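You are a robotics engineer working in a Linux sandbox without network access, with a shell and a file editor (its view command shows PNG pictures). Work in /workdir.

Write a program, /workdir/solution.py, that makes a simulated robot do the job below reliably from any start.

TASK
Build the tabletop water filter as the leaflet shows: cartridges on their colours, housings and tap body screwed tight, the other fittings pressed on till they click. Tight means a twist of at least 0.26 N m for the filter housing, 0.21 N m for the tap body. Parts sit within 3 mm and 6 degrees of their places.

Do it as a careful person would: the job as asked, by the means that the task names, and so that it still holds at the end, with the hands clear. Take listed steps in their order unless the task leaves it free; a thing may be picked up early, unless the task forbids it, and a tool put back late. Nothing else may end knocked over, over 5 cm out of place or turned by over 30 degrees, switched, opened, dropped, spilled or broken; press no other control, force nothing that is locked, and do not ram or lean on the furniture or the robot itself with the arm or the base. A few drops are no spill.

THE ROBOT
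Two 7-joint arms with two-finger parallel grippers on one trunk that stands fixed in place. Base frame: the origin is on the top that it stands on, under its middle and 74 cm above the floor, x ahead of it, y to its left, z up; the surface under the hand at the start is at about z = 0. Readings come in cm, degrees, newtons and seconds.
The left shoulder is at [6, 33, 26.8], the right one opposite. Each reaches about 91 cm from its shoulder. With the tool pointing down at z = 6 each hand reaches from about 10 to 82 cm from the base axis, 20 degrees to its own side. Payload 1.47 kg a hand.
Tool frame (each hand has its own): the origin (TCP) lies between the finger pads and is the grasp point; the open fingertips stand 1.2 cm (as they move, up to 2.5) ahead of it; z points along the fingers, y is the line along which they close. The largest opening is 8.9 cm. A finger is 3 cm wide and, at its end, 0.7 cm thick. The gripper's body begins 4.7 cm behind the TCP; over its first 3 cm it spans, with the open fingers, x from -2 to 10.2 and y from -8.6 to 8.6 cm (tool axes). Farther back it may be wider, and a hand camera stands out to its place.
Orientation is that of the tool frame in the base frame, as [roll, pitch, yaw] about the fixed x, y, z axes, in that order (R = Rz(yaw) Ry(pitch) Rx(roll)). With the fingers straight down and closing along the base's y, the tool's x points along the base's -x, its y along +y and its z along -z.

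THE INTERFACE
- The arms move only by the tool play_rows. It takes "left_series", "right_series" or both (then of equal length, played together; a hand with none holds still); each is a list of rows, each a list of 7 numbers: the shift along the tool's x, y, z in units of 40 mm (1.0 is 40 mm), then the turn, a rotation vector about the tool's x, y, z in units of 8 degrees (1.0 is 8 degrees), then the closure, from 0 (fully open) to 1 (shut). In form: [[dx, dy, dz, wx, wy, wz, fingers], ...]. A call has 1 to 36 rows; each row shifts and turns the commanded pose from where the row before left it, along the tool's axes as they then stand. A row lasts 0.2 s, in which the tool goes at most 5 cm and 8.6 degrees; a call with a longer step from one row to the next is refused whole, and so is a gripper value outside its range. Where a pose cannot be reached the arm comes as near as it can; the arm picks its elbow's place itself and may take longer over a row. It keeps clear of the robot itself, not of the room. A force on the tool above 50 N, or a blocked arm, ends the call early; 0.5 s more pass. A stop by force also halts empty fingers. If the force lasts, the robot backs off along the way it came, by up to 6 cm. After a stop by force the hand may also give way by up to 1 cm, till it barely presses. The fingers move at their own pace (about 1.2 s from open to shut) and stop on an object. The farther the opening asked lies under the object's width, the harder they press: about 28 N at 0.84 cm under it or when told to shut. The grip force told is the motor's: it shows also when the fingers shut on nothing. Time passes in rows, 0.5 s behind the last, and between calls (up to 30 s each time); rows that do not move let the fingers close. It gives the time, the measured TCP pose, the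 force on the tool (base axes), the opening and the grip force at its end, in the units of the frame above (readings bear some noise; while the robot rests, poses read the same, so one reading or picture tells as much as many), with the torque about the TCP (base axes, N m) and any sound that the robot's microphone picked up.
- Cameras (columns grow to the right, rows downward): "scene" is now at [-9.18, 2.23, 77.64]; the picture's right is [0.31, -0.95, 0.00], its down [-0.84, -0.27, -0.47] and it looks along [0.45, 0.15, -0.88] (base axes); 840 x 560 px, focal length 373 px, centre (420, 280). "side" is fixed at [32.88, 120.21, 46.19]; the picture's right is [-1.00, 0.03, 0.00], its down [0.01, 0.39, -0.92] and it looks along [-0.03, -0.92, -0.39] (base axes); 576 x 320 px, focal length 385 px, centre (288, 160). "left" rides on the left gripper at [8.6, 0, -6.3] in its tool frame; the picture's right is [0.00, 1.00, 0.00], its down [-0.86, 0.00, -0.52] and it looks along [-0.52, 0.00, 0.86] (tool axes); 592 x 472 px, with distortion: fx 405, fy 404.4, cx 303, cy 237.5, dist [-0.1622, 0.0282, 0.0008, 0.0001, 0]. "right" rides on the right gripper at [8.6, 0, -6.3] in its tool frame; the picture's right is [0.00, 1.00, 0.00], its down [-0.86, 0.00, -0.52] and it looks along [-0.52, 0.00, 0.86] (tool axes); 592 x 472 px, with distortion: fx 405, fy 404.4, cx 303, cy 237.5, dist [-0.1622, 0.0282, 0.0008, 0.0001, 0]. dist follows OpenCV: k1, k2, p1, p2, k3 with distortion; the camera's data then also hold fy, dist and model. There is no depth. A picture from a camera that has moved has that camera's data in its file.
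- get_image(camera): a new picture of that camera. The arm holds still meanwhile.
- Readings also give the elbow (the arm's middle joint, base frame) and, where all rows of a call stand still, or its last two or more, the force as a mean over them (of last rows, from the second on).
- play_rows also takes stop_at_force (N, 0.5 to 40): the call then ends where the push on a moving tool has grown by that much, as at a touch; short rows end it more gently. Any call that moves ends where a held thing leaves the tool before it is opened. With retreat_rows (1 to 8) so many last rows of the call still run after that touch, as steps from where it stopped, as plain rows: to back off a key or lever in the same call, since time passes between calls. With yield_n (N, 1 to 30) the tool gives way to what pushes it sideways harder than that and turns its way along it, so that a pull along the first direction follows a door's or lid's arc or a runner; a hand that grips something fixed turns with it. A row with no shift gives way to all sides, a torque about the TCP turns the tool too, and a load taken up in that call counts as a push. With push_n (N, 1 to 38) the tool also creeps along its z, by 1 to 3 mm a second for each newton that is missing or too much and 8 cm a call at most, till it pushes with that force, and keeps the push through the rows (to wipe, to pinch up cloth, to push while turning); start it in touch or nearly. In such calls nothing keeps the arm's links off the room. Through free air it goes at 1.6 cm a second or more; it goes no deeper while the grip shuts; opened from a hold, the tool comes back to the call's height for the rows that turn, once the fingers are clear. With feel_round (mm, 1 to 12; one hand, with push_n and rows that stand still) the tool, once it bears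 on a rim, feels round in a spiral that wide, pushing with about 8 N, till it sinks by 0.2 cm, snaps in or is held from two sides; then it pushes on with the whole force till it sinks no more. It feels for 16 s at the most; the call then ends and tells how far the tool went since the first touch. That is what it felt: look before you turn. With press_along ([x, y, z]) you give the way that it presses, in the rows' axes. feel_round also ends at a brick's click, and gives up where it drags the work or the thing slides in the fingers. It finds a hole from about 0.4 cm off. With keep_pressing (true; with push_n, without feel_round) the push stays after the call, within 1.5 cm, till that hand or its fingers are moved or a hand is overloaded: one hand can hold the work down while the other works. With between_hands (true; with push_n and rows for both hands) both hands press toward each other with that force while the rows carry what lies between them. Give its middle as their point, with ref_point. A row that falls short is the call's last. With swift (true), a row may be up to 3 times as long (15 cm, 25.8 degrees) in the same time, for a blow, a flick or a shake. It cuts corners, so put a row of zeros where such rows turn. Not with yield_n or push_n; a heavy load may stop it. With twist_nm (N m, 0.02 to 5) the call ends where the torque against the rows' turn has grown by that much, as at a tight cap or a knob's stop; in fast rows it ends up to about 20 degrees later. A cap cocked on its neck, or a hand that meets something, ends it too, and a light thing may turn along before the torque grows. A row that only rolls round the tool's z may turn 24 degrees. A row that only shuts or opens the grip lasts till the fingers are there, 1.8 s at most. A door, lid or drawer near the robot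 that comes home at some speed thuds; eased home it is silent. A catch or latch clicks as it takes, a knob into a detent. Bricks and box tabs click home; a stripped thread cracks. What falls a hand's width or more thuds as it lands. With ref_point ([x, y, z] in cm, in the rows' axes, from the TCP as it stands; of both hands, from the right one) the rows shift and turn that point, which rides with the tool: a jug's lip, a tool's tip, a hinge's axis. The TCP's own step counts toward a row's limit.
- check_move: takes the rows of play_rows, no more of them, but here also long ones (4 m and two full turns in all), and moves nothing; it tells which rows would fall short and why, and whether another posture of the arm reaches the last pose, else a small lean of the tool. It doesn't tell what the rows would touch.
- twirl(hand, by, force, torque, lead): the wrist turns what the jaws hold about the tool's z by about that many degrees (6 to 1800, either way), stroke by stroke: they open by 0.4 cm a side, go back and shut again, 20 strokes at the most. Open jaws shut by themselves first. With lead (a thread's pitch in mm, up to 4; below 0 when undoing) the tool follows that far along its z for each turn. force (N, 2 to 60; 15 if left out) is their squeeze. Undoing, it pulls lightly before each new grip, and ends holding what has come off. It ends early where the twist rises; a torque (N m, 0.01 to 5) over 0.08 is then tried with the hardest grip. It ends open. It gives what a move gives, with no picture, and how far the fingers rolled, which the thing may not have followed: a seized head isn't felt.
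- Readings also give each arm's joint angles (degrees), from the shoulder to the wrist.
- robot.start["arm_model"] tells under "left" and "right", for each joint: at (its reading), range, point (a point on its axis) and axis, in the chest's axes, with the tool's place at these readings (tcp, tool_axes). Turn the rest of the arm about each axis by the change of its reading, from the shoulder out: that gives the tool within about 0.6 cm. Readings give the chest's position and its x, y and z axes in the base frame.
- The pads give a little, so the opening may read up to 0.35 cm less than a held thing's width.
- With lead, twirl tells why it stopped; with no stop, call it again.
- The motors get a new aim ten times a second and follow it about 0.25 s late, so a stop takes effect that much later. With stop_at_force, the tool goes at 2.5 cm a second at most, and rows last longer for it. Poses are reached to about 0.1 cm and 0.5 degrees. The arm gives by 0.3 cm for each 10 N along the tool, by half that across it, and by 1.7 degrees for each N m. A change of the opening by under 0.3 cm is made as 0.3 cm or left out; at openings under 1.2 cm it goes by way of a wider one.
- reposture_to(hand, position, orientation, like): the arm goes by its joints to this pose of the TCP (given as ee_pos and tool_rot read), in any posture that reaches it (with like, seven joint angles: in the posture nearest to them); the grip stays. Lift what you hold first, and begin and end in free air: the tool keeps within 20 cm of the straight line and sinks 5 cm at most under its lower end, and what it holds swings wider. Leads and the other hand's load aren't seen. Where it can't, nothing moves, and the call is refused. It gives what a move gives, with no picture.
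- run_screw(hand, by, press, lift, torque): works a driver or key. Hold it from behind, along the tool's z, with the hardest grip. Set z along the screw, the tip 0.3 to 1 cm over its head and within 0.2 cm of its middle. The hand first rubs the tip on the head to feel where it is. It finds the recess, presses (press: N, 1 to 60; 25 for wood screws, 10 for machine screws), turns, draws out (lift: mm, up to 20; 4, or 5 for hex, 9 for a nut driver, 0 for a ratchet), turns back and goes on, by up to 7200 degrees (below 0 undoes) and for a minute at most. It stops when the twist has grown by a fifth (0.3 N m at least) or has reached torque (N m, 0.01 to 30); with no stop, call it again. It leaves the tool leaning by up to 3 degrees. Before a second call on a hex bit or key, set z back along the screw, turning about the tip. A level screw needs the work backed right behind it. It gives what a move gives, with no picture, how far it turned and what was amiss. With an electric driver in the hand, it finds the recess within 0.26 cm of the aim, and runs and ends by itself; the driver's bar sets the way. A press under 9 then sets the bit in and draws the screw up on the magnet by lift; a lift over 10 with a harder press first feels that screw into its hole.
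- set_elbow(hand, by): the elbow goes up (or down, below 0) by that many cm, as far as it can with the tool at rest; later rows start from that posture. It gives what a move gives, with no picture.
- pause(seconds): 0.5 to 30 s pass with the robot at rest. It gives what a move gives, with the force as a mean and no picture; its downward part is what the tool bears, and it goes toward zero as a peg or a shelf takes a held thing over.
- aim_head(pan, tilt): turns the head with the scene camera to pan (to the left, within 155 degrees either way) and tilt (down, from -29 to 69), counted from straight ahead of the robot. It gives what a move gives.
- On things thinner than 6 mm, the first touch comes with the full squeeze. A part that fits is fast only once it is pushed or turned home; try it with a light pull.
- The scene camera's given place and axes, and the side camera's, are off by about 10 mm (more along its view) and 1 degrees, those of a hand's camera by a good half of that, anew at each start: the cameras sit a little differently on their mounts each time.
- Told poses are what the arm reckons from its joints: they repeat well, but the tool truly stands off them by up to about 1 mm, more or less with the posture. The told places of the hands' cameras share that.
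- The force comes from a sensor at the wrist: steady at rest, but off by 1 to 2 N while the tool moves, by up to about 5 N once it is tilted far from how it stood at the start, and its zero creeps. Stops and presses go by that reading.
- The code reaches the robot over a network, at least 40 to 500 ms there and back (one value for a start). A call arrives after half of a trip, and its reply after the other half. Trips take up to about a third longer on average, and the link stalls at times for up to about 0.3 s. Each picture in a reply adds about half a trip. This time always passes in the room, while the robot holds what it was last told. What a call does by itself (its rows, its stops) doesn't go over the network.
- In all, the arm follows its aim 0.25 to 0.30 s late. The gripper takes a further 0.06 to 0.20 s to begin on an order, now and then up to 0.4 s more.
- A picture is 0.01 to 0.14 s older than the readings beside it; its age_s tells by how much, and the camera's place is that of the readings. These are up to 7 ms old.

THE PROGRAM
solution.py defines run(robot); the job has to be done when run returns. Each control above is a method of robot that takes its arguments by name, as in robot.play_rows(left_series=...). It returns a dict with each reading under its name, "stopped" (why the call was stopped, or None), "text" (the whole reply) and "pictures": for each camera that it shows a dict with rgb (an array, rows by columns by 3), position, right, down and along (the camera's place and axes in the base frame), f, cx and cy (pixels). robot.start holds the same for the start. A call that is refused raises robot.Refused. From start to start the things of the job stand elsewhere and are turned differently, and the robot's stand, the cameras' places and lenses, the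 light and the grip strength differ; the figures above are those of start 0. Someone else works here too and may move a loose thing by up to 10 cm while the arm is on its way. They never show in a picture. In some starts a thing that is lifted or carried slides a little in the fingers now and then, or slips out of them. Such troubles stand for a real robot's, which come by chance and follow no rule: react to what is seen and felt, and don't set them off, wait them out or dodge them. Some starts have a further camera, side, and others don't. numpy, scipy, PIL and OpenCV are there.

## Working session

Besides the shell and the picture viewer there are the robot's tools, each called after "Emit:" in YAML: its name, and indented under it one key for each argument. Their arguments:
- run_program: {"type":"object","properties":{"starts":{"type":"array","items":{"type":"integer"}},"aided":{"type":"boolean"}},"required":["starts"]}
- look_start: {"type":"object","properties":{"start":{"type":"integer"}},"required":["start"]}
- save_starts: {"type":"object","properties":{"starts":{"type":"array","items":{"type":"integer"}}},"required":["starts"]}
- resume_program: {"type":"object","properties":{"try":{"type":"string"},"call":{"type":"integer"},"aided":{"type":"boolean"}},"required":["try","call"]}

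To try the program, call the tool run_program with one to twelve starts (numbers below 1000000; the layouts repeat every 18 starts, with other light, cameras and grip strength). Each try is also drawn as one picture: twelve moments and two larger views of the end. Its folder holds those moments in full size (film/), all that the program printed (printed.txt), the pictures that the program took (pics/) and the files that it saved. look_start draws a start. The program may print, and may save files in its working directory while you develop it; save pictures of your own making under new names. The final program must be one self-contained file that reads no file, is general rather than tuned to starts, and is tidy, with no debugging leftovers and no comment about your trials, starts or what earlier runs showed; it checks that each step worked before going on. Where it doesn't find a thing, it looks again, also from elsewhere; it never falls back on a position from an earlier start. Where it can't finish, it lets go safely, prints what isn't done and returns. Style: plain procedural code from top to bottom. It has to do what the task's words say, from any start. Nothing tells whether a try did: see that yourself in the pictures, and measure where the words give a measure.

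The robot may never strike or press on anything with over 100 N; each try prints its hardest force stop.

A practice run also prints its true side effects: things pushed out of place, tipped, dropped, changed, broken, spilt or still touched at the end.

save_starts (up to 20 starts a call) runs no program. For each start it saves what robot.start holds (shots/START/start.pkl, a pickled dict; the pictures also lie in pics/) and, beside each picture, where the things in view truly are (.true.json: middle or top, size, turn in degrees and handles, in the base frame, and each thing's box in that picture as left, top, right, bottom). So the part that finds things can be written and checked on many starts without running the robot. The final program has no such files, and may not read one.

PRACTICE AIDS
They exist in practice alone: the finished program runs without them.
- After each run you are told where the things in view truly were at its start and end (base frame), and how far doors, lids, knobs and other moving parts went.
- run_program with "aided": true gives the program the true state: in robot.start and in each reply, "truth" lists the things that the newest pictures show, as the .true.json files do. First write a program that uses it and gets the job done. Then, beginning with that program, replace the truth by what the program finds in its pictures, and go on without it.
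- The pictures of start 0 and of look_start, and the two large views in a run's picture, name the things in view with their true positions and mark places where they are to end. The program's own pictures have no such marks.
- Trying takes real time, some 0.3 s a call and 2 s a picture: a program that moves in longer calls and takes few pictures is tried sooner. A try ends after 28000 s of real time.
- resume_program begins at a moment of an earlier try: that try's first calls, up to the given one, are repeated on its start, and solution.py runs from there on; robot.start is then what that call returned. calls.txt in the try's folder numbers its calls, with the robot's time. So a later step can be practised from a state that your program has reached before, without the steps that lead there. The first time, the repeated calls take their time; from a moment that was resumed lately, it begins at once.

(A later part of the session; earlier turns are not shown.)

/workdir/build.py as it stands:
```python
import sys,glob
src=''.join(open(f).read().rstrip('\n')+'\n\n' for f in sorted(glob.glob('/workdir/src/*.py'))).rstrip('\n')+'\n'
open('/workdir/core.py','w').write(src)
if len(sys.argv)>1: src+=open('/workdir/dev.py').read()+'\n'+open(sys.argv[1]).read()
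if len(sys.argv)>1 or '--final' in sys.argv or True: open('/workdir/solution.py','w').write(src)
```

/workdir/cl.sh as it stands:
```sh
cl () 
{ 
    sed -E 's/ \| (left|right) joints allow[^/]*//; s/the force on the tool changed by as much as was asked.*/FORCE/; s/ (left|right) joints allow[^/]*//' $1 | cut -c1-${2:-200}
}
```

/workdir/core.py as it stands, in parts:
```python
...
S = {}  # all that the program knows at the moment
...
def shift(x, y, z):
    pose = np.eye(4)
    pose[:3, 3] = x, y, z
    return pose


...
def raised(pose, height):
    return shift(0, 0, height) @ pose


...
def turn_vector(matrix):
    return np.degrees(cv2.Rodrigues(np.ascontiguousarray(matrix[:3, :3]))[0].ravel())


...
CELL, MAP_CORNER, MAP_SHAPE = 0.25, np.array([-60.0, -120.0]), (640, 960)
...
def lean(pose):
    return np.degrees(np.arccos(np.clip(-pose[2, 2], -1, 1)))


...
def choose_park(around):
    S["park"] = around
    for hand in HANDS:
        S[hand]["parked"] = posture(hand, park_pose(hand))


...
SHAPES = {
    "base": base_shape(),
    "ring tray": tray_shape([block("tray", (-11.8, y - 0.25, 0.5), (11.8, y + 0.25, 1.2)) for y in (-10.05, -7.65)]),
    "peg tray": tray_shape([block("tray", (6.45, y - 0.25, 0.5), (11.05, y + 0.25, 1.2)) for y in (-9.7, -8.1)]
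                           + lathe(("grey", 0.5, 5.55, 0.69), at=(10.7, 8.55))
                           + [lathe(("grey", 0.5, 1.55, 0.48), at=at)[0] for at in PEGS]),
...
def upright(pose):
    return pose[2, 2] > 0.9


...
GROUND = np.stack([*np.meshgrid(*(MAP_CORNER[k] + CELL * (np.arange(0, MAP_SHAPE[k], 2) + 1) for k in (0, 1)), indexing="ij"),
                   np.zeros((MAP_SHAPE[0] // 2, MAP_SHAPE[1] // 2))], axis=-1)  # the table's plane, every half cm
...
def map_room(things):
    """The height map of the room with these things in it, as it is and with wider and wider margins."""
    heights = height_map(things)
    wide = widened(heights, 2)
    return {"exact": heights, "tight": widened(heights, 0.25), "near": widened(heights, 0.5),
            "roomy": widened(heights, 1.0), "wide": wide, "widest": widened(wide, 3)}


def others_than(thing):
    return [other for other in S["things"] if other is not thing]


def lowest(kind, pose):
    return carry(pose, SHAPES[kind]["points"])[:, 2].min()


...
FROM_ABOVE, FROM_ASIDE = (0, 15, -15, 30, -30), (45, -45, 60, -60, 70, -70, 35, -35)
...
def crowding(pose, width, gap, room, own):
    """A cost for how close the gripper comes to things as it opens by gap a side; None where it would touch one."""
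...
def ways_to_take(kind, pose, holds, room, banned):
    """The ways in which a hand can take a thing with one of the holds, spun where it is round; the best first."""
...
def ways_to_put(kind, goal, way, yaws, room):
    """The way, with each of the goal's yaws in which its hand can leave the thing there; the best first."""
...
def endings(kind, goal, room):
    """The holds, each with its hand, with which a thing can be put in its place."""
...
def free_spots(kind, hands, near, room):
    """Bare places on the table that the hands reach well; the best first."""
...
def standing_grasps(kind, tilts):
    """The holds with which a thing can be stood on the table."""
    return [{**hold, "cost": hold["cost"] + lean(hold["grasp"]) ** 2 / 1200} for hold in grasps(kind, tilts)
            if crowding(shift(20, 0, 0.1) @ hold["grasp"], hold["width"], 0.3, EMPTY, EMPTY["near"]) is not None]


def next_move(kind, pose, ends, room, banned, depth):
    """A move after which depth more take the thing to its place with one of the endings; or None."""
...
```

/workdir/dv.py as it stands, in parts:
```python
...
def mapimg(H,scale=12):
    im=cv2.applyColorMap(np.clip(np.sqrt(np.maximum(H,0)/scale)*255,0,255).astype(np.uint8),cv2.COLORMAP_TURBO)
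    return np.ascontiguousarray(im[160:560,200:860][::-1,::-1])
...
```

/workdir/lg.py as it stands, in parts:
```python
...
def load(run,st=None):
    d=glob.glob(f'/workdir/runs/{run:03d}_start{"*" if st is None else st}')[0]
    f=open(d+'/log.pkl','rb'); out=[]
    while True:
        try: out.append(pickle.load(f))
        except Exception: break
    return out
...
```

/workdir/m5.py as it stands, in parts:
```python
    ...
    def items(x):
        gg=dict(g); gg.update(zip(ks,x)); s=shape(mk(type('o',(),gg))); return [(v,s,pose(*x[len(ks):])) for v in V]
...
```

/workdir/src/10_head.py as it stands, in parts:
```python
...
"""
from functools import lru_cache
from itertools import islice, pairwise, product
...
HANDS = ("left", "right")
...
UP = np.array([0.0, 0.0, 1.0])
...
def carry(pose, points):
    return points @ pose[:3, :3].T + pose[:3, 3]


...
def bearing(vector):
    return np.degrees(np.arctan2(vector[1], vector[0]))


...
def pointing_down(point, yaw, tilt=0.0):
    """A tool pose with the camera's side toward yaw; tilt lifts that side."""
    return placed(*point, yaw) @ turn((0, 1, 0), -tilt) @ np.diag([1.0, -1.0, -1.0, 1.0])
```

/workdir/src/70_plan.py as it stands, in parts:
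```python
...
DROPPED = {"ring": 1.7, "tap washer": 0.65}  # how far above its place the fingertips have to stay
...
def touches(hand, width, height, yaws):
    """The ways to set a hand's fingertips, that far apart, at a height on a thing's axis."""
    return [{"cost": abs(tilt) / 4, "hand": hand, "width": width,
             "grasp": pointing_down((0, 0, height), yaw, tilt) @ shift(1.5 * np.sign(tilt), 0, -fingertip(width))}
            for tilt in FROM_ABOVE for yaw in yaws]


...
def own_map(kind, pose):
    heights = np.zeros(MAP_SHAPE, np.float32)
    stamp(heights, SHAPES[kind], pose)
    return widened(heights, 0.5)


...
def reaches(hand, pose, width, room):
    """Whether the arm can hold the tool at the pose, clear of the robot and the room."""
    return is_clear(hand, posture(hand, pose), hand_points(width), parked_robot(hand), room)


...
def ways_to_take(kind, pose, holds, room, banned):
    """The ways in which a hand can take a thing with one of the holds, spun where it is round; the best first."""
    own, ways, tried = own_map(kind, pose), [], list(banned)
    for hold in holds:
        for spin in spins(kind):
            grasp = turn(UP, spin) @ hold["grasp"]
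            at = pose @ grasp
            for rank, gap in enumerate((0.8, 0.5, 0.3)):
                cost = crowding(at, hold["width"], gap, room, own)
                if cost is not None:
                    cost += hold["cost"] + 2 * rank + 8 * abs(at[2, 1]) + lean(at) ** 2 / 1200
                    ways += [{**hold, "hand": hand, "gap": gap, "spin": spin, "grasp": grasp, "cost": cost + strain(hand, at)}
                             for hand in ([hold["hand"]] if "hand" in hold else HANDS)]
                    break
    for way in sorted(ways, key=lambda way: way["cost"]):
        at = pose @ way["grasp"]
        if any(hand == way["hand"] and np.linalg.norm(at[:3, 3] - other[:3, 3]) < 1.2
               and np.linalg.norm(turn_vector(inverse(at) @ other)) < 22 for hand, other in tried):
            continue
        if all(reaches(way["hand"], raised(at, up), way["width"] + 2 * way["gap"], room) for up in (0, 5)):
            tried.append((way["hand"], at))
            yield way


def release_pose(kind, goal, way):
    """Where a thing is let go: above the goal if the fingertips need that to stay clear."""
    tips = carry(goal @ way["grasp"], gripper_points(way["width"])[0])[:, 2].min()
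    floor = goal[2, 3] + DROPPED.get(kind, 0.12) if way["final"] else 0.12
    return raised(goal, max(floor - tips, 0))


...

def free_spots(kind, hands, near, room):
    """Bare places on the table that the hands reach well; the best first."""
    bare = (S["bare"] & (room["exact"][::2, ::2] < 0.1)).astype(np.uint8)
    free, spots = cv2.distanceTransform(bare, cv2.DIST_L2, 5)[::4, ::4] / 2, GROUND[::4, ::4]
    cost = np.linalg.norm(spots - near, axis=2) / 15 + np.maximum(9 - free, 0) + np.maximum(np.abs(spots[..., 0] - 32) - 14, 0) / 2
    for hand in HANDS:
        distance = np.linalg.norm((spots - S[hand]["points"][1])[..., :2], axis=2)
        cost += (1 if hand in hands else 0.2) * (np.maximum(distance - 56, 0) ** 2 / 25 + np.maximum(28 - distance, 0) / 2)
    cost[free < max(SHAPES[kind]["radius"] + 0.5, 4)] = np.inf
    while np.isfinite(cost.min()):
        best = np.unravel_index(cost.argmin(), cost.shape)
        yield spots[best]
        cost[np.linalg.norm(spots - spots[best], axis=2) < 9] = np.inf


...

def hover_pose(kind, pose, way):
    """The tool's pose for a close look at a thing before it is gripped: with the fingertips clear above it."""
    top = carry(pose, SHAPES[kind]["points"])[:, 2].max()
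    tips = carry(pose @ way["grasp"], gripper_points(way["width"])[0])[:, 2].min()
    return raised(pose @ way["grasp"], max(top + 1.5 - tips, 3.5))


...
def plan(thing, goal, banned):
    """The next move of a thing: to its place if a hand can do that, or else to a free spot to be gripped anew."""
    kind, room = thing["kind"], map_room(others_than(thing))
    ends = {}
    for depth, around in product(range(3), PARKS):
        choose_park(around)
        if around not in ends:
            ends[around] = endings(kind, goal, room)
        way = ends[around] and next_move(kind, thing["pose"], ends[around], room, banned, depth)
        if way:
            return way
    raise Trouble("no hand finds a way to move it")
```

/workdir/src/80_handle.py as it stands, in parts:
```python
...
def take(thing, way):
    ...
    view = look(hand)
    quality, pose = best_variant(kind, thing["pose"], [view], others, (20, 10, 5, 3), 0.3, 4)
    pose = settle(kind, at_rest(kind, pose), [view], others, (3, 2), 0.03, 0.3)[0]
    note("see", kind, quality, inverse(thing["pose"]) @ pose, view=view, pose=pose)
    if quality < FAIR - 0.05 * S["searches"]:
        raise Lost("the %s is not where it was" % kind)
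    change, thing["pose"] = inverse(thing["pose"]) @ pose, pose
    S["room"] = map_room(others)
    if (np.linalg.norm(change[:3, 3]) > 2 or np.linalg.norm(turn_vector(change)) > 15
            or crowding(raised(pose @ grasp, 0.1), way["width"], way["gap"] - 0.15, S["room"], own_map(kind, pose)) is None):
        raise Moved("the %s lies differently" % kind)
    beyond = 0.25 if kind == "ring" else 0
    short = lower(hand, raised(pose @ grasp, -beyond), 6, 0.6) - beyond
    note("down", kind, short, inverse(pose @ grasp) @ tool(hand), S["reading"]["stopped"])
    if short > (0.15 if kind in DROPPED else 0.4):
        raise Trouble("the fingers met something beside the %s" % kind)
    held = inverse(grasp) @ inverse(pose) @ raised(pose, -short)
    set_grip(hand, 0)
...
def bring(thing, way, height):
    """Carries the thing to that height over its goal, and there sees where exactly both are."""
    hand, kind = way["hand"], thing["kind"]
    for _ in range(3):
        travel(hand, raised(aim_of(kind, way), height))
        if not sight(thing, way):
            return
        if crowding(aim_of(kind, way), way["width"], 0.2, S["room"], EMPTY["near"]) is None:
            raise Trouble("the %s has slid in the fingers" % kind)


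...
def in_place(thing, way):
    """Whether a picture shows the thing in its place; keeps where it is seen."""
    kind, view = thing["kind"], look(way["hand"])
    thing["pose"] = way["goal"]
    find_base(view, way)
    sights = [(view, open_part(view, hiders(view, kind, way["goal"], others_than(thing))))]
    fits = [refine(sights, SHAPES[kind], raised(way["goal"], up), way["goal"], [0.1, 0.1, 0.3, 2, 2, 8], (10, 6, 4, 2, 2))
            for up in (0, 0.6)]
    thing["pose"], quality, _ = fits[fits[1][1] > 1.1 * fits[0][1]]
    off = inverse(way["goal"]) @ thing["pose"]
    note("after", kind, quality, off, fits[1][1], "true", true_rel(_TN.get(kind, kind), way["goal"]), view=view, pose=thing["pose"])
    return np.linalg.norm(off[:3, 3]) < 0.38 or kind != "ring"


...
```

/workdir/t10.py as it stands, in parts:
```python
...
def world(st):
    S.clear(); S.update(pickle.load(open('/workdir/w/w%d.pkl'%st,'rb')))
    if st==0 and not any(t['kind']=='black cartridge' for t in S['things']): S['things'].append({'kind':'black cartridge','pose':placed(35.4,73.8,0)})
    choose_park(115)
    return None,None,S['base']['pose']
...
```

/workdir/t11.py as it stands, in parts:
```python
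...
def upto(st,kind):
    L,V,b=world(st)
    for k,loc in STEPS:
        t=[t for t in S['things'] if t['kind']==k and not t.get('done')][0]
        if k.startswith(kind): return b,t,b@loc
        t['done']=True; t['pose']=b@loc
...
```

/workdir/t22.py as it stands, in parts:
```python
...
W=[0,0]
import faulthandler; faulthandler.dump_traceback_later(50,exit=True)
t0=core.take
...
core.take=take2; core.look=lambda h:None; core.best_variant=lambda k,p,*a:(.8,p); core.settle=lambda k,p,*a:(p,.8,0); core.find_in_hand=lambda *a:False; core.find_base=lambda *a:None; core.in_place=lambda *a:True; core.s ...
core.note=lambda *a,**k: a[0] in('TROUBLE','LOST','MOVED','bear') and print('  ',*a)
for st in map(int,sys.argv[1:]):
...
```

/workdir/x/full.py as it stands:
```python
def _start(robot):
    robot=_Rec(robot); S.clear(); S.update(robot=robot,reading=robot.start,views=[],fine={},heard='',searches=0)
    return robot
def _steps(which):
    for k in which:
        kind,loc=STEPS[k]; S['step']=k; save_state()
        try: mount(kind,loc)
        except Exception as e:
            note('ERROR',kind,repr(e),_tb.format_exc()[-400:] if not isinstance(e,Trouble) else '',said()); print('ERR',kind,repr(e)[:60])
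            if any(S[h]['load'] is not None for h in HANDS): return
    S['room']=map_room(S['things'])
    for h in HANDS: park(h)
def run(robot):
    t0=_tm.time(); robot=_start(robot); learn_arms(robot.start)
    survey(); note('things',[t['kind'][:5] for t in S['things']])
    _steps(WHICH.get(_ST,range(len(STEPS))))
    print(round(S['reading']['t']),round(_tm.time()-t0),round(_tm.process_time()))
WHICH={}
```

```bash
cd /workdir; sed -i "s/a\[0\] in('TROUBLE','LOST','MOVED','bear')/a[0] in('TROUBLE','LOST','MOVED','bear','PLAN')/" t22.py; timeout 70 python3 -u t22.py 12 2>&1 | head -30 | cut -c1-200
```

```text
   PLAN ring left True 29.999999999999993 30.038104130145467 0.8 0.8 [26.73 62.95  1.2 ]
   PLAN ring left True 0.0 0.040670822344080836 0.8 0.8 [26.7  54.31  1.2 ]
   PLAN ring left True 0.0 0.040670822344080836 0.8 0.8 [26.67 45.72  1.2 ]
   PLAN yellow cartridge left True 14.999999999999996 14.961905534974548 3.8 0.8 [34.85 71.61  0.01]
   PLAN black cartridge left True 0.0 0.040670822344080836 3.8 0.8 [ 5.22 58.59  0.01]
   PLAN green cartridge left True 0.0 0.040670822344080836 3.8 0.8 [35.33 58.7   0.51]
Timeout (0:00:50)!
Thread 0x00007fd0a40cb780 (most recent call first):
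  <invalid frame>
```

```bash
cd /workdir; cat > t21.py <<'E'
from t11 import *
b,t,goal=upto(12,'hou'); t=[x for x in S['things'] if x['kind']=='housing' and upright(x['pose'])][0]; room=map_room(others_than(t)); print(t['pose'][:3,3])
choose_park(160); E=endings('housing',goal,room)
W=list(islice(ways_to_take('housing',t['pose'],standing_grasps('housing',FROM_ABOVE),room,[]),8)); print([(w['hand'],round(lean(w['grasp'])),round(w['cost'],1)) for w in W])
for sp in islice(free_spots('housing',('left','right'),np.array([20,50,0]),room),6):
    t0=time.process_time(); T=list(islice(ways_to_take('housing',shift(*sp),E,room,[]),8)); print(sp,len(T),time.process_time()-t0, bool(next_move('housing',shift(*sp),E,room,[],0)), len(list(ways_to_put('housing',shift(*sp),{**W[0],'final':False},range(0,360,40),room))))
cv2.imwrite('v/a.png',mapimg(room['exact']+cv2.resize((~S['bare']).astype(np.float32)*.2,MAP_SHAPE[::-1])))
E
python3 t21.py
```

```text
[43.87 45.62  0.5 ]
[('left', 0, np.float64(1.1)), ('left', 0, np.float64(1.2)), ('left', 0, np.float64(1.3)), ('left', 0, np.float64(1.6)), ('left', 0, np.float64(1.6)), ('left', 0, np.float64(2.1)), ('left', 0, np.float64(2.1)), ('left', 0, np.float64(2.7))]
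[  6.25 -15.75   0.  ] 0 0.112840402 False 8
[ 20.25 -31.75   0.  ] 0 0.11135535199999991 False 8
[16.25 42.25  0.  ] 0 0.15996017299999998 False 0
[54.25 30.25  0.  ] 0 0.15302555900000003 False 8
[ 54.25 -29.75   0.  ] 8 0.04843127899999988 True 0
[ 8.25 48.25  0.  ] 0 0.17874068899999962 False 0
```

View /workdir/v/a.png

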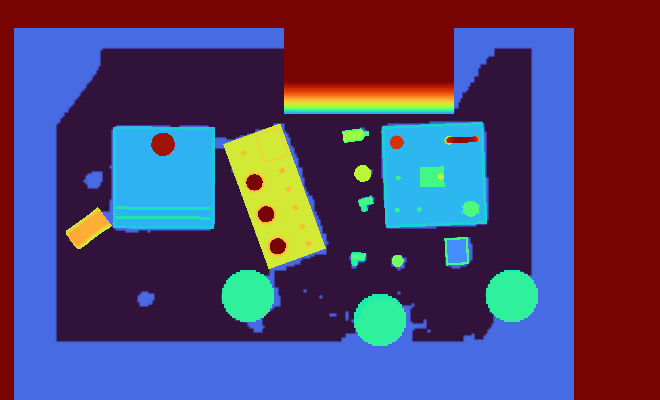

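```bash
cd /workdir; python3 - <<'E'
s=open('src/70_plan.py').read()
a=s.index('def free_spots('); b=s.index('def hover_pose(')
s=s[:a]+'''def free_spots(radius, hands, near, room):
    """Places with that much room on the bare table or in a tray, which the hands reach well; the best first."""
    heights = room["exact"][::2, ::2]
    on_table, in_tray = (cv2.distanceTransform(level.astype(np.uint8), cv2.DIST_L2, 5)[::3, ::3] / 2
                         for level in (S["bare"] & (heights < 0.1), S["table"] & (np.abs(heights - 0.5) < 0.05)))
    free, spots = on_table + in_tray, GROUND[::3, ::3] + (in_tray > 0)[..., None] * 0.5 * UP
    cost = (np.linalg.norm(spots - near, axis=2) / 15 + np.maximum(radius + 6 - free, 0)
            + np.maximum(np.abs(spots[..., 0] - 32) - 14, 0) / 2)
    for hand in HANDS:
        distance = np.linalg.norm((spots - S[hand]["points"][1])[..., :2], axis=2)
        cost += (1 if hand in hands else 0.2) * (np.maximum(distance - 56, 0) ** 2 / 25 + np.maximum(28 - distance, 0) / 2)
    cost[free < radius + 1.5] = np.inf
    while cost.min() < 30:
        spot = spots[np.unravel_index(cost.argmin(), cost.shape)]
        above = [(hand, pointing_down(spot + 10 * UP, bearing(spot - S[hand]["points"][1]))) for hand in set(hands)]
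        good = all(reaches(hand, pose, 4, room) for hand, pose in above)
        cost[np.linalg.norm(spots - spot, axis=2) < (8 if good else 4)] = np.inf
        if good:
            yield spot


def ways_aside(kind, rest, way, taker, near, room):
    """The way, with goals at free spots where the thing rests in the given pose for the taker's hand."""
    radius = np.linalg.norm(carry(rest, SHAPES[kind]["points"])[:, :2], axis=1).max()
    for spot in islice(free_spots(radius, (way["hand"], taker), near, room), 5):
        yield from islice(ways_to_put(kind, shift(*spot) @ rest, {**way, "final": False}, range(0, 360, 40), room), 4)


'''+s[b:]
s=s.replace('''    own, ways, tried = own_map(kind, pose), [], list(banned)
    for hold in holds:''','''    if time.process_time() > S["deadline"]:
        return
    own, ways, tried = own_map(kind, pose), [], list(banned)
    for hold in holds:''')
s=s.replace('''        choose_park(around)
        if around not in ends:''','''        choose_park(around)
        S["deadline"] = time.process_time() + 10 + 15 * depth
        if around not in ends:''')
s=s.replace('''    floor = goal[2, 3] + DROPPED.get(kind, 0.12) if way["final"] else 0.12
''','''    floor = lowest(kind, goal) + (DROPPED.get(kind, 0.12) if way["final"] else 0.12)
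''')
open('src/70_plan.py','w').write(s)
s=open('src/80_handle.py').read()
s=s.replace('''    hand, kind = way["hand"], thing["kind"]
    holds = touches(''','''    hand, kind, S["deadline"] = way["hand"], thing["kind"], np.inf
    holds = touches(''')
open('src/80_handle.py','w').write(s)
s=open('src/10_head.py').read()
s=s.replace("from functools import","import time\nfrom functools import")
open('src/10_head.py','w').write(s)
E
sed -i "s/,'bear','PLAN')/,'bear')/; s/dump_traceback_later(50/dump_traceback_later(500/" t22.py; sed -i "s/^    choose_park(115)/    choose_park(115); S['deadline']=1e9/" t10.py; python3 build.py; (timeout 500 python3 -u t22.py 0 1 2 3 4 5 6 7 > v/p1.txt 2>&1 &) ; timeout 500 python3 -u t22.py 12 13 14 8 9 10 11  > v/p2.txt 2>&1; sleep 25; cat v/p1.txt v/p2.txt | cut -c1-220
```

```text
0  rin17 rin18 rin19 yel16 bla21 gre20 hou65 hou106 hou108 tap32 dri19 min44 dri16 tap141 flo21 ora45 red79 gau30 spo38 total 867 calls 382 swings 74
1  rin23 rin25 rin30 yel19 bla17 gre25 hou66 hou70 hou90 tap27 dri24 min54 dri29 tap83 flo26 ora62 red91 gau18 spo27 total 815 calls 361 swings 74
2  rin21 rin27 rin20 yel20 bla22 gre21 hou66 hou68 hou93 tap27 dri30 min55 dri29 tap94 flo28 ora82 red94 gau32 spo29 total 870 calls 393 swings 87
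3  rin22 rin16 rin16 yel27 bla18 gre32 hou64 hou67 hou110 tap21 dri25 min47 dri21 tap114 flo39 ora73 red86 gau20 spo32 total 857 calls 387 swings 86
4  rin22 rin14 rin16 yel28 bla20 gre18 hou67 hou68 hou92 tap25 dri28 min91 dri20 tap118 flo33 ora76 red81 gau35 spo26 total 884 calls 408 swings 76
   MOVED the red elbow lies differently
   MOVED the red elbow lies differently
   MOVED the red elbow lies differently
   MOVED the red elbow lies differently
   MOVED the red elbow lies differently
   MOVED the red elbow lies differently
   MOVED the red elbow lies differently
   MOVED the red elbow lies differently
   MOVED the red elbow lies differently
   MOVED the red elbow lies differently
Traceback (most recent call last):
  File "/workdir/t22.py", line 30, in <module>
    t=R.t; mount(kind,loc); o+=' %s%.0f'%(kind[:3],R.t-t)
           ~~~~~^^^^^^^^^^
  File "/workdir/core.py", line 1886, in mount
    raise Trouble("it did not go on in many tries")
core.Trouble: it did not go on in many tries
12  rin19 rin21 rin20 yel22 bla24 gre18 hou95 hou73 hou91 tap19 dri21 min20 dri19 tap104 flo31 ora48 red50 gau31 spo22 total 758 calls 338 swings 52
13  rin17 rin18 rin20 yel16 bla18 gre19 hou100 hou79 hou101 tap18 dri29 min55 dri17 tap79 flo37 ora91 red85 gau23 spo26 total 859 calls 383 swings 82
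14  rin21 rin32 rin14 yel31 bla20 gre17 hou68 hou70 hou99 tap22 dri20 min42 dri19 tap112 flo22 ora41 red77 gau19 spo30 total 787 calls 353 swings 66
8  rin18 rin28 rin18 yel26 bla20 gre18 hou64 hou71 hou90 tap25 dri30 min84 dri20 tap145 flo33 ora86 red62 gau38 spo33 total 918 calls 408 swings 93
   TROUBLE no free way for the right hand 
9  rin18 rin18 rin35 yel29 bla16 gre18 hou64 hou70 hou91 tap20 dri24 min75 dri31 tap126 flo25 ora72 red91 gau38 spo36 total 908 calls 416 swings 101
10  rin19 rin15 rin27 yel16 bla19 gre21 hou65 hou86 hou100 tap20 dri33 min53 dri20 tap136 flo37 ora72 red86 gau20 spo32 total 890 calls 399 swings 85
11  rin17 rin15 rin29 yel22 bla28 gre18 hou65 hou68 hou92 tap27 dri31 min71 dri20 tap171 flo36 ora54 red80 gau23 spo31 total 908 calls 418 swings 84
```

```bash
cd /workdir; python3 - <<'E'
s=open('src/80_handle.py').read()
s=s.replace('''    if (np.linalg.norm(change[:3, 3]) > 2 or np.linalg.norm(turn_vector(change)) > 15
            or crowding(raised(pose @ grasp, 0.1), way["width"], way["gap"] - 0.15, S["room"], own_map(kind, pose)) is None):''','''    blocked = all(crowding(raised(pose @ grasp, ease), way["width"], way["gap"] - ease, S["room"], own_map(kind, pose)) is None
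                  for ease in (0, 0.15))
    if blocked or np.linalg.norm(change[:3, 3]) > 2 or np.linalg.norm(turn_vector(change)) > 15:''')
open('src/80_handle.py','w').write(s)
E
sed -i 's/^WHICH=.*/WHICH={15:[0,3,6,9,13,18],16:[1,2,10,11,12,14,17],17:[0,9,13,15,18]}/' x/full.py; python3 build.py x/full.py; timeout 500 python3 -u t22.py 5 | cut -c1-200
```

```text
5  rin26 rin19 rin15 yel30 bla17 gre30 hou74 hou71 hou104 tap23 dri30 min62 dri23 tap137 flo34 ora90 red78 gau34 spo33 total 942 calls 418 swings 106
```

Emit:
run_program:
  starts: [15,16,17]
  aided: true

```text
start 15: the program ran to its end; ended at 452 s after 216 calls; force stops 0; side effects: none; picture: runs/009_start15/film.png
truly, at the start (base frame, cm): filter base middle [29.0, -3.5, 3.1], turned -90.0 degrees; sealing ring middle [21.4, 38.6, 1.4], turned -90.0 degrees; yellow cartridge middle [2.8, 9.1, 4.6], turned 38.0 degrees; sealing ring middle [21.4, 30.0, 1.4], turned -90.0 degrees; black cartridge middle [17.5, 5.4, 4.6], turned 114.0 degrees; sealing ring middle [21.4, 21.4, 1.4], turned -90.0 degrees; green cartridge middle [30.2, 23.8, 5.1], turned 66.0 degrees; tap washer middle [21.2, -45.8, 1.5], turned -90.0 degrees; drip well middle [4.6, -47.9, 0.9], turned -137.0 degrees; drip grid middle [29.5, -36.5, 1.8], turned -90.0 degrees; filter housing middle [49.1, 34.0, 2.8], turned 89.0 degrees; filter housing middle [38.6, 30.0, 5.6], turned -90.0 degrees; filter housing middle [38.6, 21.4, 5.6], turned -90.0 degrees; red elbow middle [23.7, -26.4, 1.3], turned -145.0 degrees; orange elbow middle [10.1, -16.8, 0.8], turned -176.0 degrees; pressure gauge middle [33.4, -28.4, 2.2], turned 0.0 degrees
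truly, at the end (base frame, cm): filter base middle [29.0, -3.5, 3.1], turned -90.0 degrees; sealing ring middle [21.8, 38.4, 1.4], turned -89.0 degrees; yellow cartridge middle [32.6, 8.5, 8.3], turned -56.0 degrees; sealing ring middle [21.9, 29.8, 1.4], turned -89.0 degrees; black cartridge middle [17.5, 5.4, 4.6], turned 114.0 degrees; sealing ring middle [32.5, 8.5, 3.9], turned -123.0 degrees; green cartridge middle [30.8, 23.8, 5.1], turned 66.0 degrees; tap washer middle [25.1, -9.0, 4.0], turned 12.0 degrees; drip well middle [4.6, -47.9, 0.9], turned -137.0 degrees; drip grid middle [29.5, -36.5, 1.8], turned -90.0 degrees; filter housing middle [49.1, 34.0, 2.8], turned 89.0 degrees; filter housing middle [39.1, 30.1, 5.6], turned -89.0 degrees; filter housing middle [32.5, 8.5, 9.3], turned -91.0 degrees; red elbow middle [23.7, -26.4, 1.3], turned -145.0 degrees; orange elbow middle [10.1, -16.8, 0.8], turned -176.0 degrees; pressure gauge middle [33.4, -28.4, 2.2], turned 0.0 degrees
ERR ring TypeError('list indices must be integers or slices, not nump
ERR yellow cartridge TypeError('list indices must be integers or slices, not nump
ERR housing TypeError('list indices must be integers or slices, not nump
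ERR tap washer TypeError('list indices must be integers or slices, not nump
ERR tap body TypeError('list indices must be integers or slices, not nump
ERR spout TypeError('list indices must be integers or slices, not nump
452 1436 23

start 16: the program ran to its end; ended at 1299 s after 663 calls; force stops 0; side effects: none; picture: runs/009_start16/film.png
truly, at the start (base frame, cm): filter base middle [34.0, 1.5, 3.1], turned -90.0 degrees; sealing ring middle [26.4, 43.6, 1.4], turned -90.0 degrees; yellow cartridge middle [55.6, 9.0, 4.6], turned -148.0 degrees; sealing ring middle [26.4, 35.0, 1.4], turned -90.0 degrees; black cartridge middle [12.8, 11.5, 4.6], turned -24.0 degrees; sealing ring middle [26.4, 26.4, 1.4], turned -90.0 degrees; green cartridge middle [36.9, 36.8, 5.1], turned -32.0 degrees; tap washer middle [27.1, -40.5, 1.5], turned -90.0 degrees; drip well middle [35.4, -40.5, 1.4], turned -90.0 degrees; drip grid middle [35.4, -31.2, 1.8], turned -90.0 degrees; filter housing middle [53.5, 50.3, 2.8], turned 140.0 degrees; filter housing middle [43.6, 35.0, 5.6], turned -90.0 degrees; filter housing middle [43.6, 26.4, 5.6], turned -90.0 degrees; red elbow middle [19.8, -47.8, 0.8], turned 122.0 degrees; orange elbow middle [30.1, -21.7, 1.3], turned -49.0 degrees; pressure gauge middle [17.7, -11.8, 1.7], turned 44.0 degrees
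truly, at the end (base frame, cm): filter base middle [34.0, 1.5, 3.1], turned -90.0 degrees; sealing ring middle [37.5, 5.1, 3.9], turned -174.0 degrees; yellow cartridge middle [55.6, 9.0, 4.6], turned -148.0 degrees; sealing ring middle [37.5, -3.4, 4.6], turned -82.0 degrees; black cartridge middle [12.8, 11.6, 4.6], turned -24.0 degrees; sealing ring middle [26.9, 25.8, 1.4], turned -90.0 degrees; green cartridge middle [37.3, 36.3, 5.1], turned -32.0 degrees; tap washer middle [27.1, -40.5, 1.5], turned -90.0 degrees; drip well middle [30.3, -10.7, 4.6], turned 90.0 degrees; drip grid middle [30.3, -10.6, 5.4], turned -89.0 degrees; filter housing middle [53.5, 50.3, 2.8], turned 140.0 degrees; filter housing middle [44.0, 34.6, 5.6], turned -90.0 degrees; filter housing middle [44.1, 26.0, 5.6], turned -90.0 degrees; red elbow middle [19.8, -47.8, 0.8], turned 122.0 degrees; orange elbow middle [30.1, -21.7, 1.3], turned -49.0 degrees; pressure gauge middle [30.0, 6.0, 5.4], turned 69.0 degrees
ERR ring TypeError('list indices must be integers or slices, not nump
ERR ring TypeError('list indices must be integers or slices, not nump
ERR drip well TypeError('list indices must be integers or slices, not nump
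ERR mineral cartridge Trouble('it did not go on in many tries')
ERR drip grid TypeError('list indices must be integers or slices, not nump
ERR flow knob TypeError('list indices must be integers or slices, not nump
ERR gauge TypeError('list indices must be integers or slices, not nump
1299 3985 46

start 17: the program ran to its end; ended at 454 s after 204 calls; force stops 0; side effects: wp body on the floor; picture: runs/009_start17/film.png
truly, at the start (base frame, cm): filter base middle [27.5, -3.5, 3.1], turned -89.0 degrees; sealing ring middle [21.4, 38.6, 1.4], turned -90.0 degrees; yellow cartridge middle [12.4, 5.8, 4.6], turned -71.0 degrees; sealing ring middle [21.4, 30.0, 1.4], turned -90.0 degrees; black cartridge middle [17.0, 48.4, 4.6], turned -75.0 degrees; sealing ring middle [21.4, 21.4, 1.4], turned -90.0 degrees; green cartridge middle [30.0, 30.0, 5.1], turned -90.0 degrees; tap washer middle [21.2, -45.8, 1.5], turned -90.0 degrees; drip well middle [29.5, -45.8, 1.4], turned -90.0 degrees; drip grid middle [29.5, -36.5, 1.8], turned -90.0 degrees; filter housing middle [45.3, 9.3, 2.8], turned -143.0 degrees; filter housing middle [38.6, 30.1, 5.6], turned -90.0 degrees; filter housing middle [37.1, 21.8, 3.3], turned 133.0 degrees; red elbow middle [4.4, -47.6, 0.8], turned -133.0 degrees; orange elbow middle [5.5, -8.3, 0.8], turned 13.0 degrees; pressure gauge middle [26.5, -27.1, 2.2], turned 176.0 degrees
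truly, at the end (base frame, cm): filter base middle [27.5, -3.5, 3.1], turned -89.0 degrees; sealing ring middle [21.4, 38.6, 1.4], turned -90.0 degrees; yellow cartridge middle [12.4, 5.8, 4.6], turned -71.0 degrees; sealing ring middle [21.4, 30.0, 1.4], turned -90.0 degrees; black cartridge middle [17.0, 48.4, 4.6], turned -75.0 degrees; sealing ring middle [30.8, 8.5, 3.9], turned -88.0 degrees; green cartridge middle [30.0, 30.0, 5.1], turned -90.0 degrees; tap washer middle [23.6, -9.0, 4.0], turned 4.0 degrees; drip well middle [28.2, -45.2, 1.4], turned -83.0 degrees; drip grid middle [28.8, -36.4, 1.8], turned -98.0 degrees; filter housing middle [45.3, 9.3, 2.8], turned -143.0 degrees; filter housing middle [38.6, 30.1, 5.6], turned -90.0 degrees; filter housing middle [37.1, 21.8, 3.3], turned 133.0 degrees; red elbow middle [4.4, -47.6, 0.8], turned -133.0 degrees; orange elbow middle [22.8, 6.0, 5.4], turned -89.0 degrees; pressure gauge middle [26.4, -27.1, 2.2], turned 176.0 degrees
ERR ring TypeError('list indices must be integers or slices, not nump
ERR tap washer TypeError('list indices must be integers or slices, not nump
ERR tap body Trouble('no hand finds a way to move it')
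ERR orange elbow TypeError('list indices must be integers or slices, not nump
ERR spout Trouble('no hand finds a way to move it')
454 1230 36
```

```bash
cd /workdir; sed -i 's/fits\[fits\[1\]\[1\] > 1.1 \* fits\[0\]\[1\]\]/fits[1] if fits[1][1] > 1.1 * fits[0][1] else fits[0]/' src/80_handle.py; cat > t23.py <<'E'
from dv import *
import sys
from collections import defaultdict
for st in sys.argv[2:]:
    L=lg.load(int(sys.argv[1]),int(st)); D=defaultdict(lambda:np.zeros(4)); w=None; t=0
    for n,kw,r,cpu in L[1:]:
        if isinstance(r,str): continue
        k=n+('+'+'+'.join(x for x in kw if not x.endswith('series')) if n=='play_rows' else '')
        dt=r.get('t',t)-t; t+=dt
        if w: D[k]+=(1,r['wall']-w-cpu,dt,cpu)
        w=r['wall']
    print(st); [print('  %-32s n %3d wall %5.0f sim %5.0f cpu %4.0f'%(k,*v)) for k,v in D.items()]
E
python3 t23.py 9 15 16; . ./cl.sh; cl runs/009_start15/notes.txt 190 | grep -v ERROR
```

```text
15
  reposture_to                     n  56 wall   369 sim   161 cpu   15
  get_image                        n  38 wall    77 sim     0 cpu    0
  play_rows+                       n  89 wall   503 sim   171 cpu    4
  play_rows+stop_at_force          n  21 wall   185 sim    64 cpu    2
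  play_rows+push_n+twist_nm        n  11 wall   275 sim    54 cpu    0
16
  reposture_to                     n  68 wall   503 sim   219 cpu   14
  get_image                        n  69 wall   200 sim     0 cpu    0
  play_rows+                       n 372 wall  2020 sim   666 cpu   21
  play_rows+stop_at_force          n 153 wall  1213 sim   412 cpu    6
44 82 things [base ring  peg t spout housi housi housi green yello miner ring ring ring red e orang flow  gauge drip  black tap w tap b drip ]
44 82 PLAN ring right True 0 0.11 0.80 0.80 [21.4 21.4 1.20]
50 102 see ring 0.72 [-0.05 -0.11 0 0.04 -0.09 4.42]
51 105 down ring -0.07 [0.04 -0.01 0.07 -0.13 0.34 -0.09] None
52 107 grip ring 0.84 27.9
54 110 held ring 0.72 [-0.08 0.01 -0.03 0.55 0.40 -1.19] | 0.73 [-0.03 0.02 -0.04 0.52 0.45 -2.31]
54 110 base base 0.56 [0.03 -0.01 0.01 -0.01 -0.03 -0.07]
55 112 touch ring -0.01 [0.04 -0.01] [-0.20 -0.10 0.30] 
58 114 base base 0.64 [-0.02 0.03 -0.03 0 -0.01 0.05]
    fit(thing, way)
    ~~~^^^^^^^^^^^^
  File "solution.py", line 1799, in fit
    seated = in_place(thing, way)
  File "solution.py", line 1782, in in_place
    thing["pose"], quality, _ = fits[fits[1][1] > 1.1 * fits[0][1]]
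                                ~~~~^^^^^^^^^^^^^^^^^^^^^^^^^^^^^^^
TypeError: list indices must be integers or slices, not numpy.bool

58 114 PLAN yellow cartridge left True 0 0.07 3.80 0.80 [2.70 9.16 0.01]
67 135 see yellow cartridge 0.72 [0.05 -0.06 0 0.12 -0.07 -1.01]
68 138 down yellow cartridge 0.07 [0.04 -0.08 -0.07 -0.03 0.06 -0.47] None
69 140 grip yellow cartridge 3.80 27.3
73 146 held yellow cartridge 0.59 [-0.02 -0.01 -0.02 -0.13 0.06 -0.02] | 0.59 [-0.02 -0.01 -0.02 -0.16 0.06 0.18]
73 146 base base 0.81 [0.02 0 0.03 0 0 -0.02]
74 151 touch yellow cartridge 0.01 [0.03 -0.03] [-0.20 -0.10 0.20] 
77 154 base base 0.82 [-0.01 0.01 -0.01 0 0 -0.01]
    fit(thing, way)
    ~~~^^^^^^^^^^^^
  File "solution.py", line 1799, in fit
    seated = in_place(thing, way)
  File "solution.py", line 1782, in in_place
    thing["pose"], quality, _ = fits[fits[1][1] > 1.1 * fits[0][1]]
                                ~~~~^^^^^^^^^^^^^^^^^^^^^^^^^^^^^^^
TypeError: list indices must be integers or slices, not numpy.bool

77 154 PLAN housing left True 0 0.06 5.60 0.80 [38.6 21.3 0.50]
79 157 see housing 0.59 [0.65 0.11 0.10 -0.24 -0.20 -2.98]
80 160 down housing 0.03 [0.05 0.01 -0.03 0.05 -0.11 0.02] None
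81 162 grip housing 5.60 27.7
83 165 held housing 0.61 [-0.03 0.01 -0.05 0.13 0.25 -0.05] | 0.63 [-0.03 0.01 -0.06 0.17 0.24 -0.06]
83 165 base base 0.84 [-0.02 -0.01 0 -0.01 0 0.02]
85 170 held housing 0.62 [0 -0.01 0 -0.13 0.07 -0.08] | 0.63 [0 -0.01 0 -0.15 0.07 -0.30]
85 170 base base 0.80 [0.03 0.03 0.02 0 0 0]
86 172 touch housing 0.85 [-0.04 0.02] [-0.70 0.20 0.20] 
87 177 stroke housing 150 149.9 [0.03 0 -0.10] [-2.20 2.00 4.90] [0.05 0.02 0.06]
90 187 stroke housing 280 430.0 [0.05 0.03 -0.20] [-2.10 1.60 4.80] [0.05 0.07 0.03]
93 198 stroke housing 280 710.0 [0.02 0.03 -0.17] [1.90 3.00 4.70] [0.11 0.04 0.05]
96 212 stroke housing 280 990.2 [0.08 0.03 -0.22] [1.10 1.40 4.40] [0.13 -0.02 0.05]
99 222 stroke housing 280 1086.4 [-0.16 -0.03 -0.08] [-2.80 1.30 1.60] [0.05 -0.06 -0.13]/ stopped in row 14 (left hand): the torque grew by the amount asked; the commanded pose is now the m
102 224 base base 0.74 [0.02 -0.01 -0.01 0 0 -0.07]
    fit(thing, way)
    ~~~^^^^^^^^^^^^
  File "solution.py", line 1799, in fit
    seated = in_place(thing, way)
  File "solution.py", line 1782, in in_place
    thing["pose"], quality, _ = fits[fits[1][1] > 1.1 * fits[0][1]]
                                ~~~~^^^^^^^^^^^^^^^^^^^^^^^^^^^^^^^
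TypeError: list indices must be integers or slices, not numpy.bool

102 224 PLAN tap washer right True 15.0 15.0 3.80 0.80 [21.2 -45.8 1.20]
107 235 see tap washer 0.57 [-0.07 0.11 -0.04 -0.27 -0.33 -2.09]
108 238 down tap washer 0.01 [-0.05 -0.01 0 -0.24 0.17 -0.09] None
109 240 grip tap washer 3.71 28.1
114 246 held tap washer 0.66 [-0.01 -0.01 0.02 0.01 0.79 -0.30] | 0.68 [0.02 -0.01 -0.01 0.05 1.29 -0.65]
114 246 base base 0.63 [0 0.01 0.03 0 0 0.07]
115 249 touch tap washer 1.02 [0.01 0] [-0.50 -0.30 0.50] 
116 250 push 7 [-3.20 -1.40 5.60] [0.02 -0.01 -0.02] 
117 251 push 11 [-2.20 -2.70 8.10] [0.02 -0.02 -0.04] 
119 254 felt tap washer 1.04 [0.07 0.01] 
121 256 touch tap washer 1.16 [0.20 0.06] [-0.20 -0.10 0.70] 
122 257 push 7 [-0.80 -1.10 4.80] [0.02 0.04 -0.01] 
123 258 push 11 [-2.20 -1.40 9.80] [0.02 0.06 -0.04] 
125 261 felt tap washer 1.13 [0.22 0.15] 
127 264 touch tap washer 1.02 [-0.10 -0.02] [0 -0.80 0.50] 
128 265 push 7 [0.80 -2.00 5.00] [-0.01 0.02 0] 
129 266 push 11 [1.10 0.40 -0.30] [-0.02 -0.08 -0.42] 
131 268 felt tap washer 0.05 [-0.11 -0.07] 
134 271 base base 0.70 [0.01 -0.01 0.01 0 0 0]
    fit(thing, way)
    ~~~^^^^^^^^^^^^
  File "solution.py", line 1799, in fit
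    seated = in_place(thing, way)
  File "solution.py", line 1782, in in_place
    thing["pose"], quality, _ = fits[fits[1][1] > 1.1 * fits[0][1]]
                                ~~~~^^^^^^^^^^^^^^^^^^^^^^^^^^^^^^^
TypeError: list indices must be integers or slices, not numpy.bool

134 271 PLAN tap body left False 45.0 45.0 2.80 0.80 [9.43 -11.0 1.40]
143 288 see tap body 0.59 [-0.01 -0.01 0.07 0.22 0.05 0.01]
144 291 down tap body -0.02 [-0.04 0.01 -0.01 0.03 -0.15 -0.23] None
145 294 grip tap body 2.81 27.4
149 301 held tap body 0.65 [0.05 0 -0.02 -0.01 0.06 0.12] | 0.66 [0.04 0 -0.02 -0.03 1.20 0.13]
150 305 set tap body 0.09
152 307 PLAN tap body right True 0 0.05 2.80 0.80 [45.3 7.77 0.01]
160 323 see tap body 0.53 [0.04 0 0 0 0.02 -2.40]
161 327 down tap body 0.08 [0.03 -0.03 -0.08 0.10 0.08 -0.11] None
162 328 grip tap body 2.75 28.0
164 332 held tap body 0.54 [-0.07 -0.01 -0.05 -0.22 0.34 -0.01] | 0.55 [-0.03 -0.01 -0.09 -0.31 0.15 0.70]
164 332 base base 0.79 [0 0.03 -0.04 0 0 -0.02]
165 335 touch tap body 0.69 [-0.05 -0.04] [-0.50 -0.50 0.50] 
166 339 stroke tap body 150 149.5 [-0.02 0.02 -0.08] [-3.00 -2.70 2.10] [0.09 -0.03 0.01]
169 349 stroke tap body 270 419.3 [-0.05 0.12 -0.13] [-4.00 -1.50 4.70] [0.03 -0.11 0.02]
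172 359 stroke tap body 280 699.1 [-0.05 0.05 -0.17] [-4.00 2.00 5.30] [-0.01 0.04 0.03]
175 373 stroke tap body 280 979.1 [-0.03 0.02 -0.10] [-2.60 1.60 4.90] [0.20 0.01 0.03]
178 386 stroke tap body 280 1259.7 [0.06 -0.02 -0.11] [-4.50 2.60 3.20] [0.19 -0.04 0.03]
181 398 stroke tap body 280 1450.1 [0.06 0 -0.10] [-0.20 0.10 0.70] [0.10 0.01 -0.14]/ stopped in row 25 (right hand): the torque grew by the amount asked; the commanded pose is now the meas
184 401 base base 0.76 [-0.03 -0.05 -0.01 0 0 -0.03]
    fit(thing, way)
    ~~~^^^^^^^^^^^^
  File "solution.py", line 1799, in fit
    seated = in_place(thing, way)
  File "solution.py", line 1782, in in_place
    thing["pose"], quality, _ = fits[fits[1][1] > 1.1 * fits[0][1]]
                                ~~~~^^^^^^^^^^^^^^^^^^^^^^^^^^^^^^^
TypeError: list indices must be integers or slices, not numpy.bool

184 401 PLAN spout right True 0.09 0.06 1.20 0.80 [38.5 -41.0 0.49]
187 407 see spout 0.42 [0.46 0.05 0 0.01 0.16 -2.43]
188 411 down spout -0.07 [0.01 0.01 0.07 0.32 -0.17 0.21] None
189 412 grip spout 1.25 28.1
193 417 held spout 0.49 [0.10 -0.03 0.01 0.13 0.22 -0.72] | 0.61 [0.01 -0.05 1.11 0.16 -0.90 -2.40]
193 417 base base 0.78 [0.04 0.02 0 0 0 0.03]
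195 419 held spout 0.62 [0.01 0 0 -0.15 0.03 0.02] | 0.63 [0.05 0 -0.10 -0.23 0.11 -0.09]
195 419 base base 0.79 [0 0.02 -0.02 0 0 -0.03]
196 423 touch spout 0.27 [0.05 -0.02] [-0.40 -0.40 0.80] 
197 424 push 11 [-1.30 -1.90 6.00] [0.03 0.02 0] 
198 425 push 16 [-2.40 -2.30 11.5] [0.03 0.01 0.01] 
199 426 push 20 [-1.80 -3.00 14.6] [0.08 0.07 -0.03] 
200 427 push 24 [-2.50 -2.60 19.2] [0.08 0.14 -0.04] 
201 428 push 27 [-3.40 -1.70 22.1] [0.13 0.21 -0.06] 
207 438 bear spout -0.35 0.06
208 439 push 15 [-0.20 0 0.30] [0.05 -0.01 -0.44] 
209 440 push 24 [0 -0.10 0.20] [0.07 0.02 -1.15] 
210 442 push 30 [-0.10 0 0.20] [0.05 -0.02 -2.02] 
211 443 push 36 [-0.10 0 0.20] [0.05 0.03 -3.13] 
214 445 base base 0.82 [-0.03 -0.03 0.02 0 0 0.07]
    fit(thing, way)
    ~~~^^^^^^^^^^^^
  File "solution.py", line 1799, in fit
    seated = in_place(thing, way)
  File "solution.py", line 1782, in in_place
    thing["pose"], quality, _ = fits[fits[1][1] > 1.1 * fits[0][1]]
                                ~~~~^^^^^^^^^^^^^^^^^^^^^^^^^^^^^^^
TypeError: list indices must be integers or slices, not numpy.bool
```

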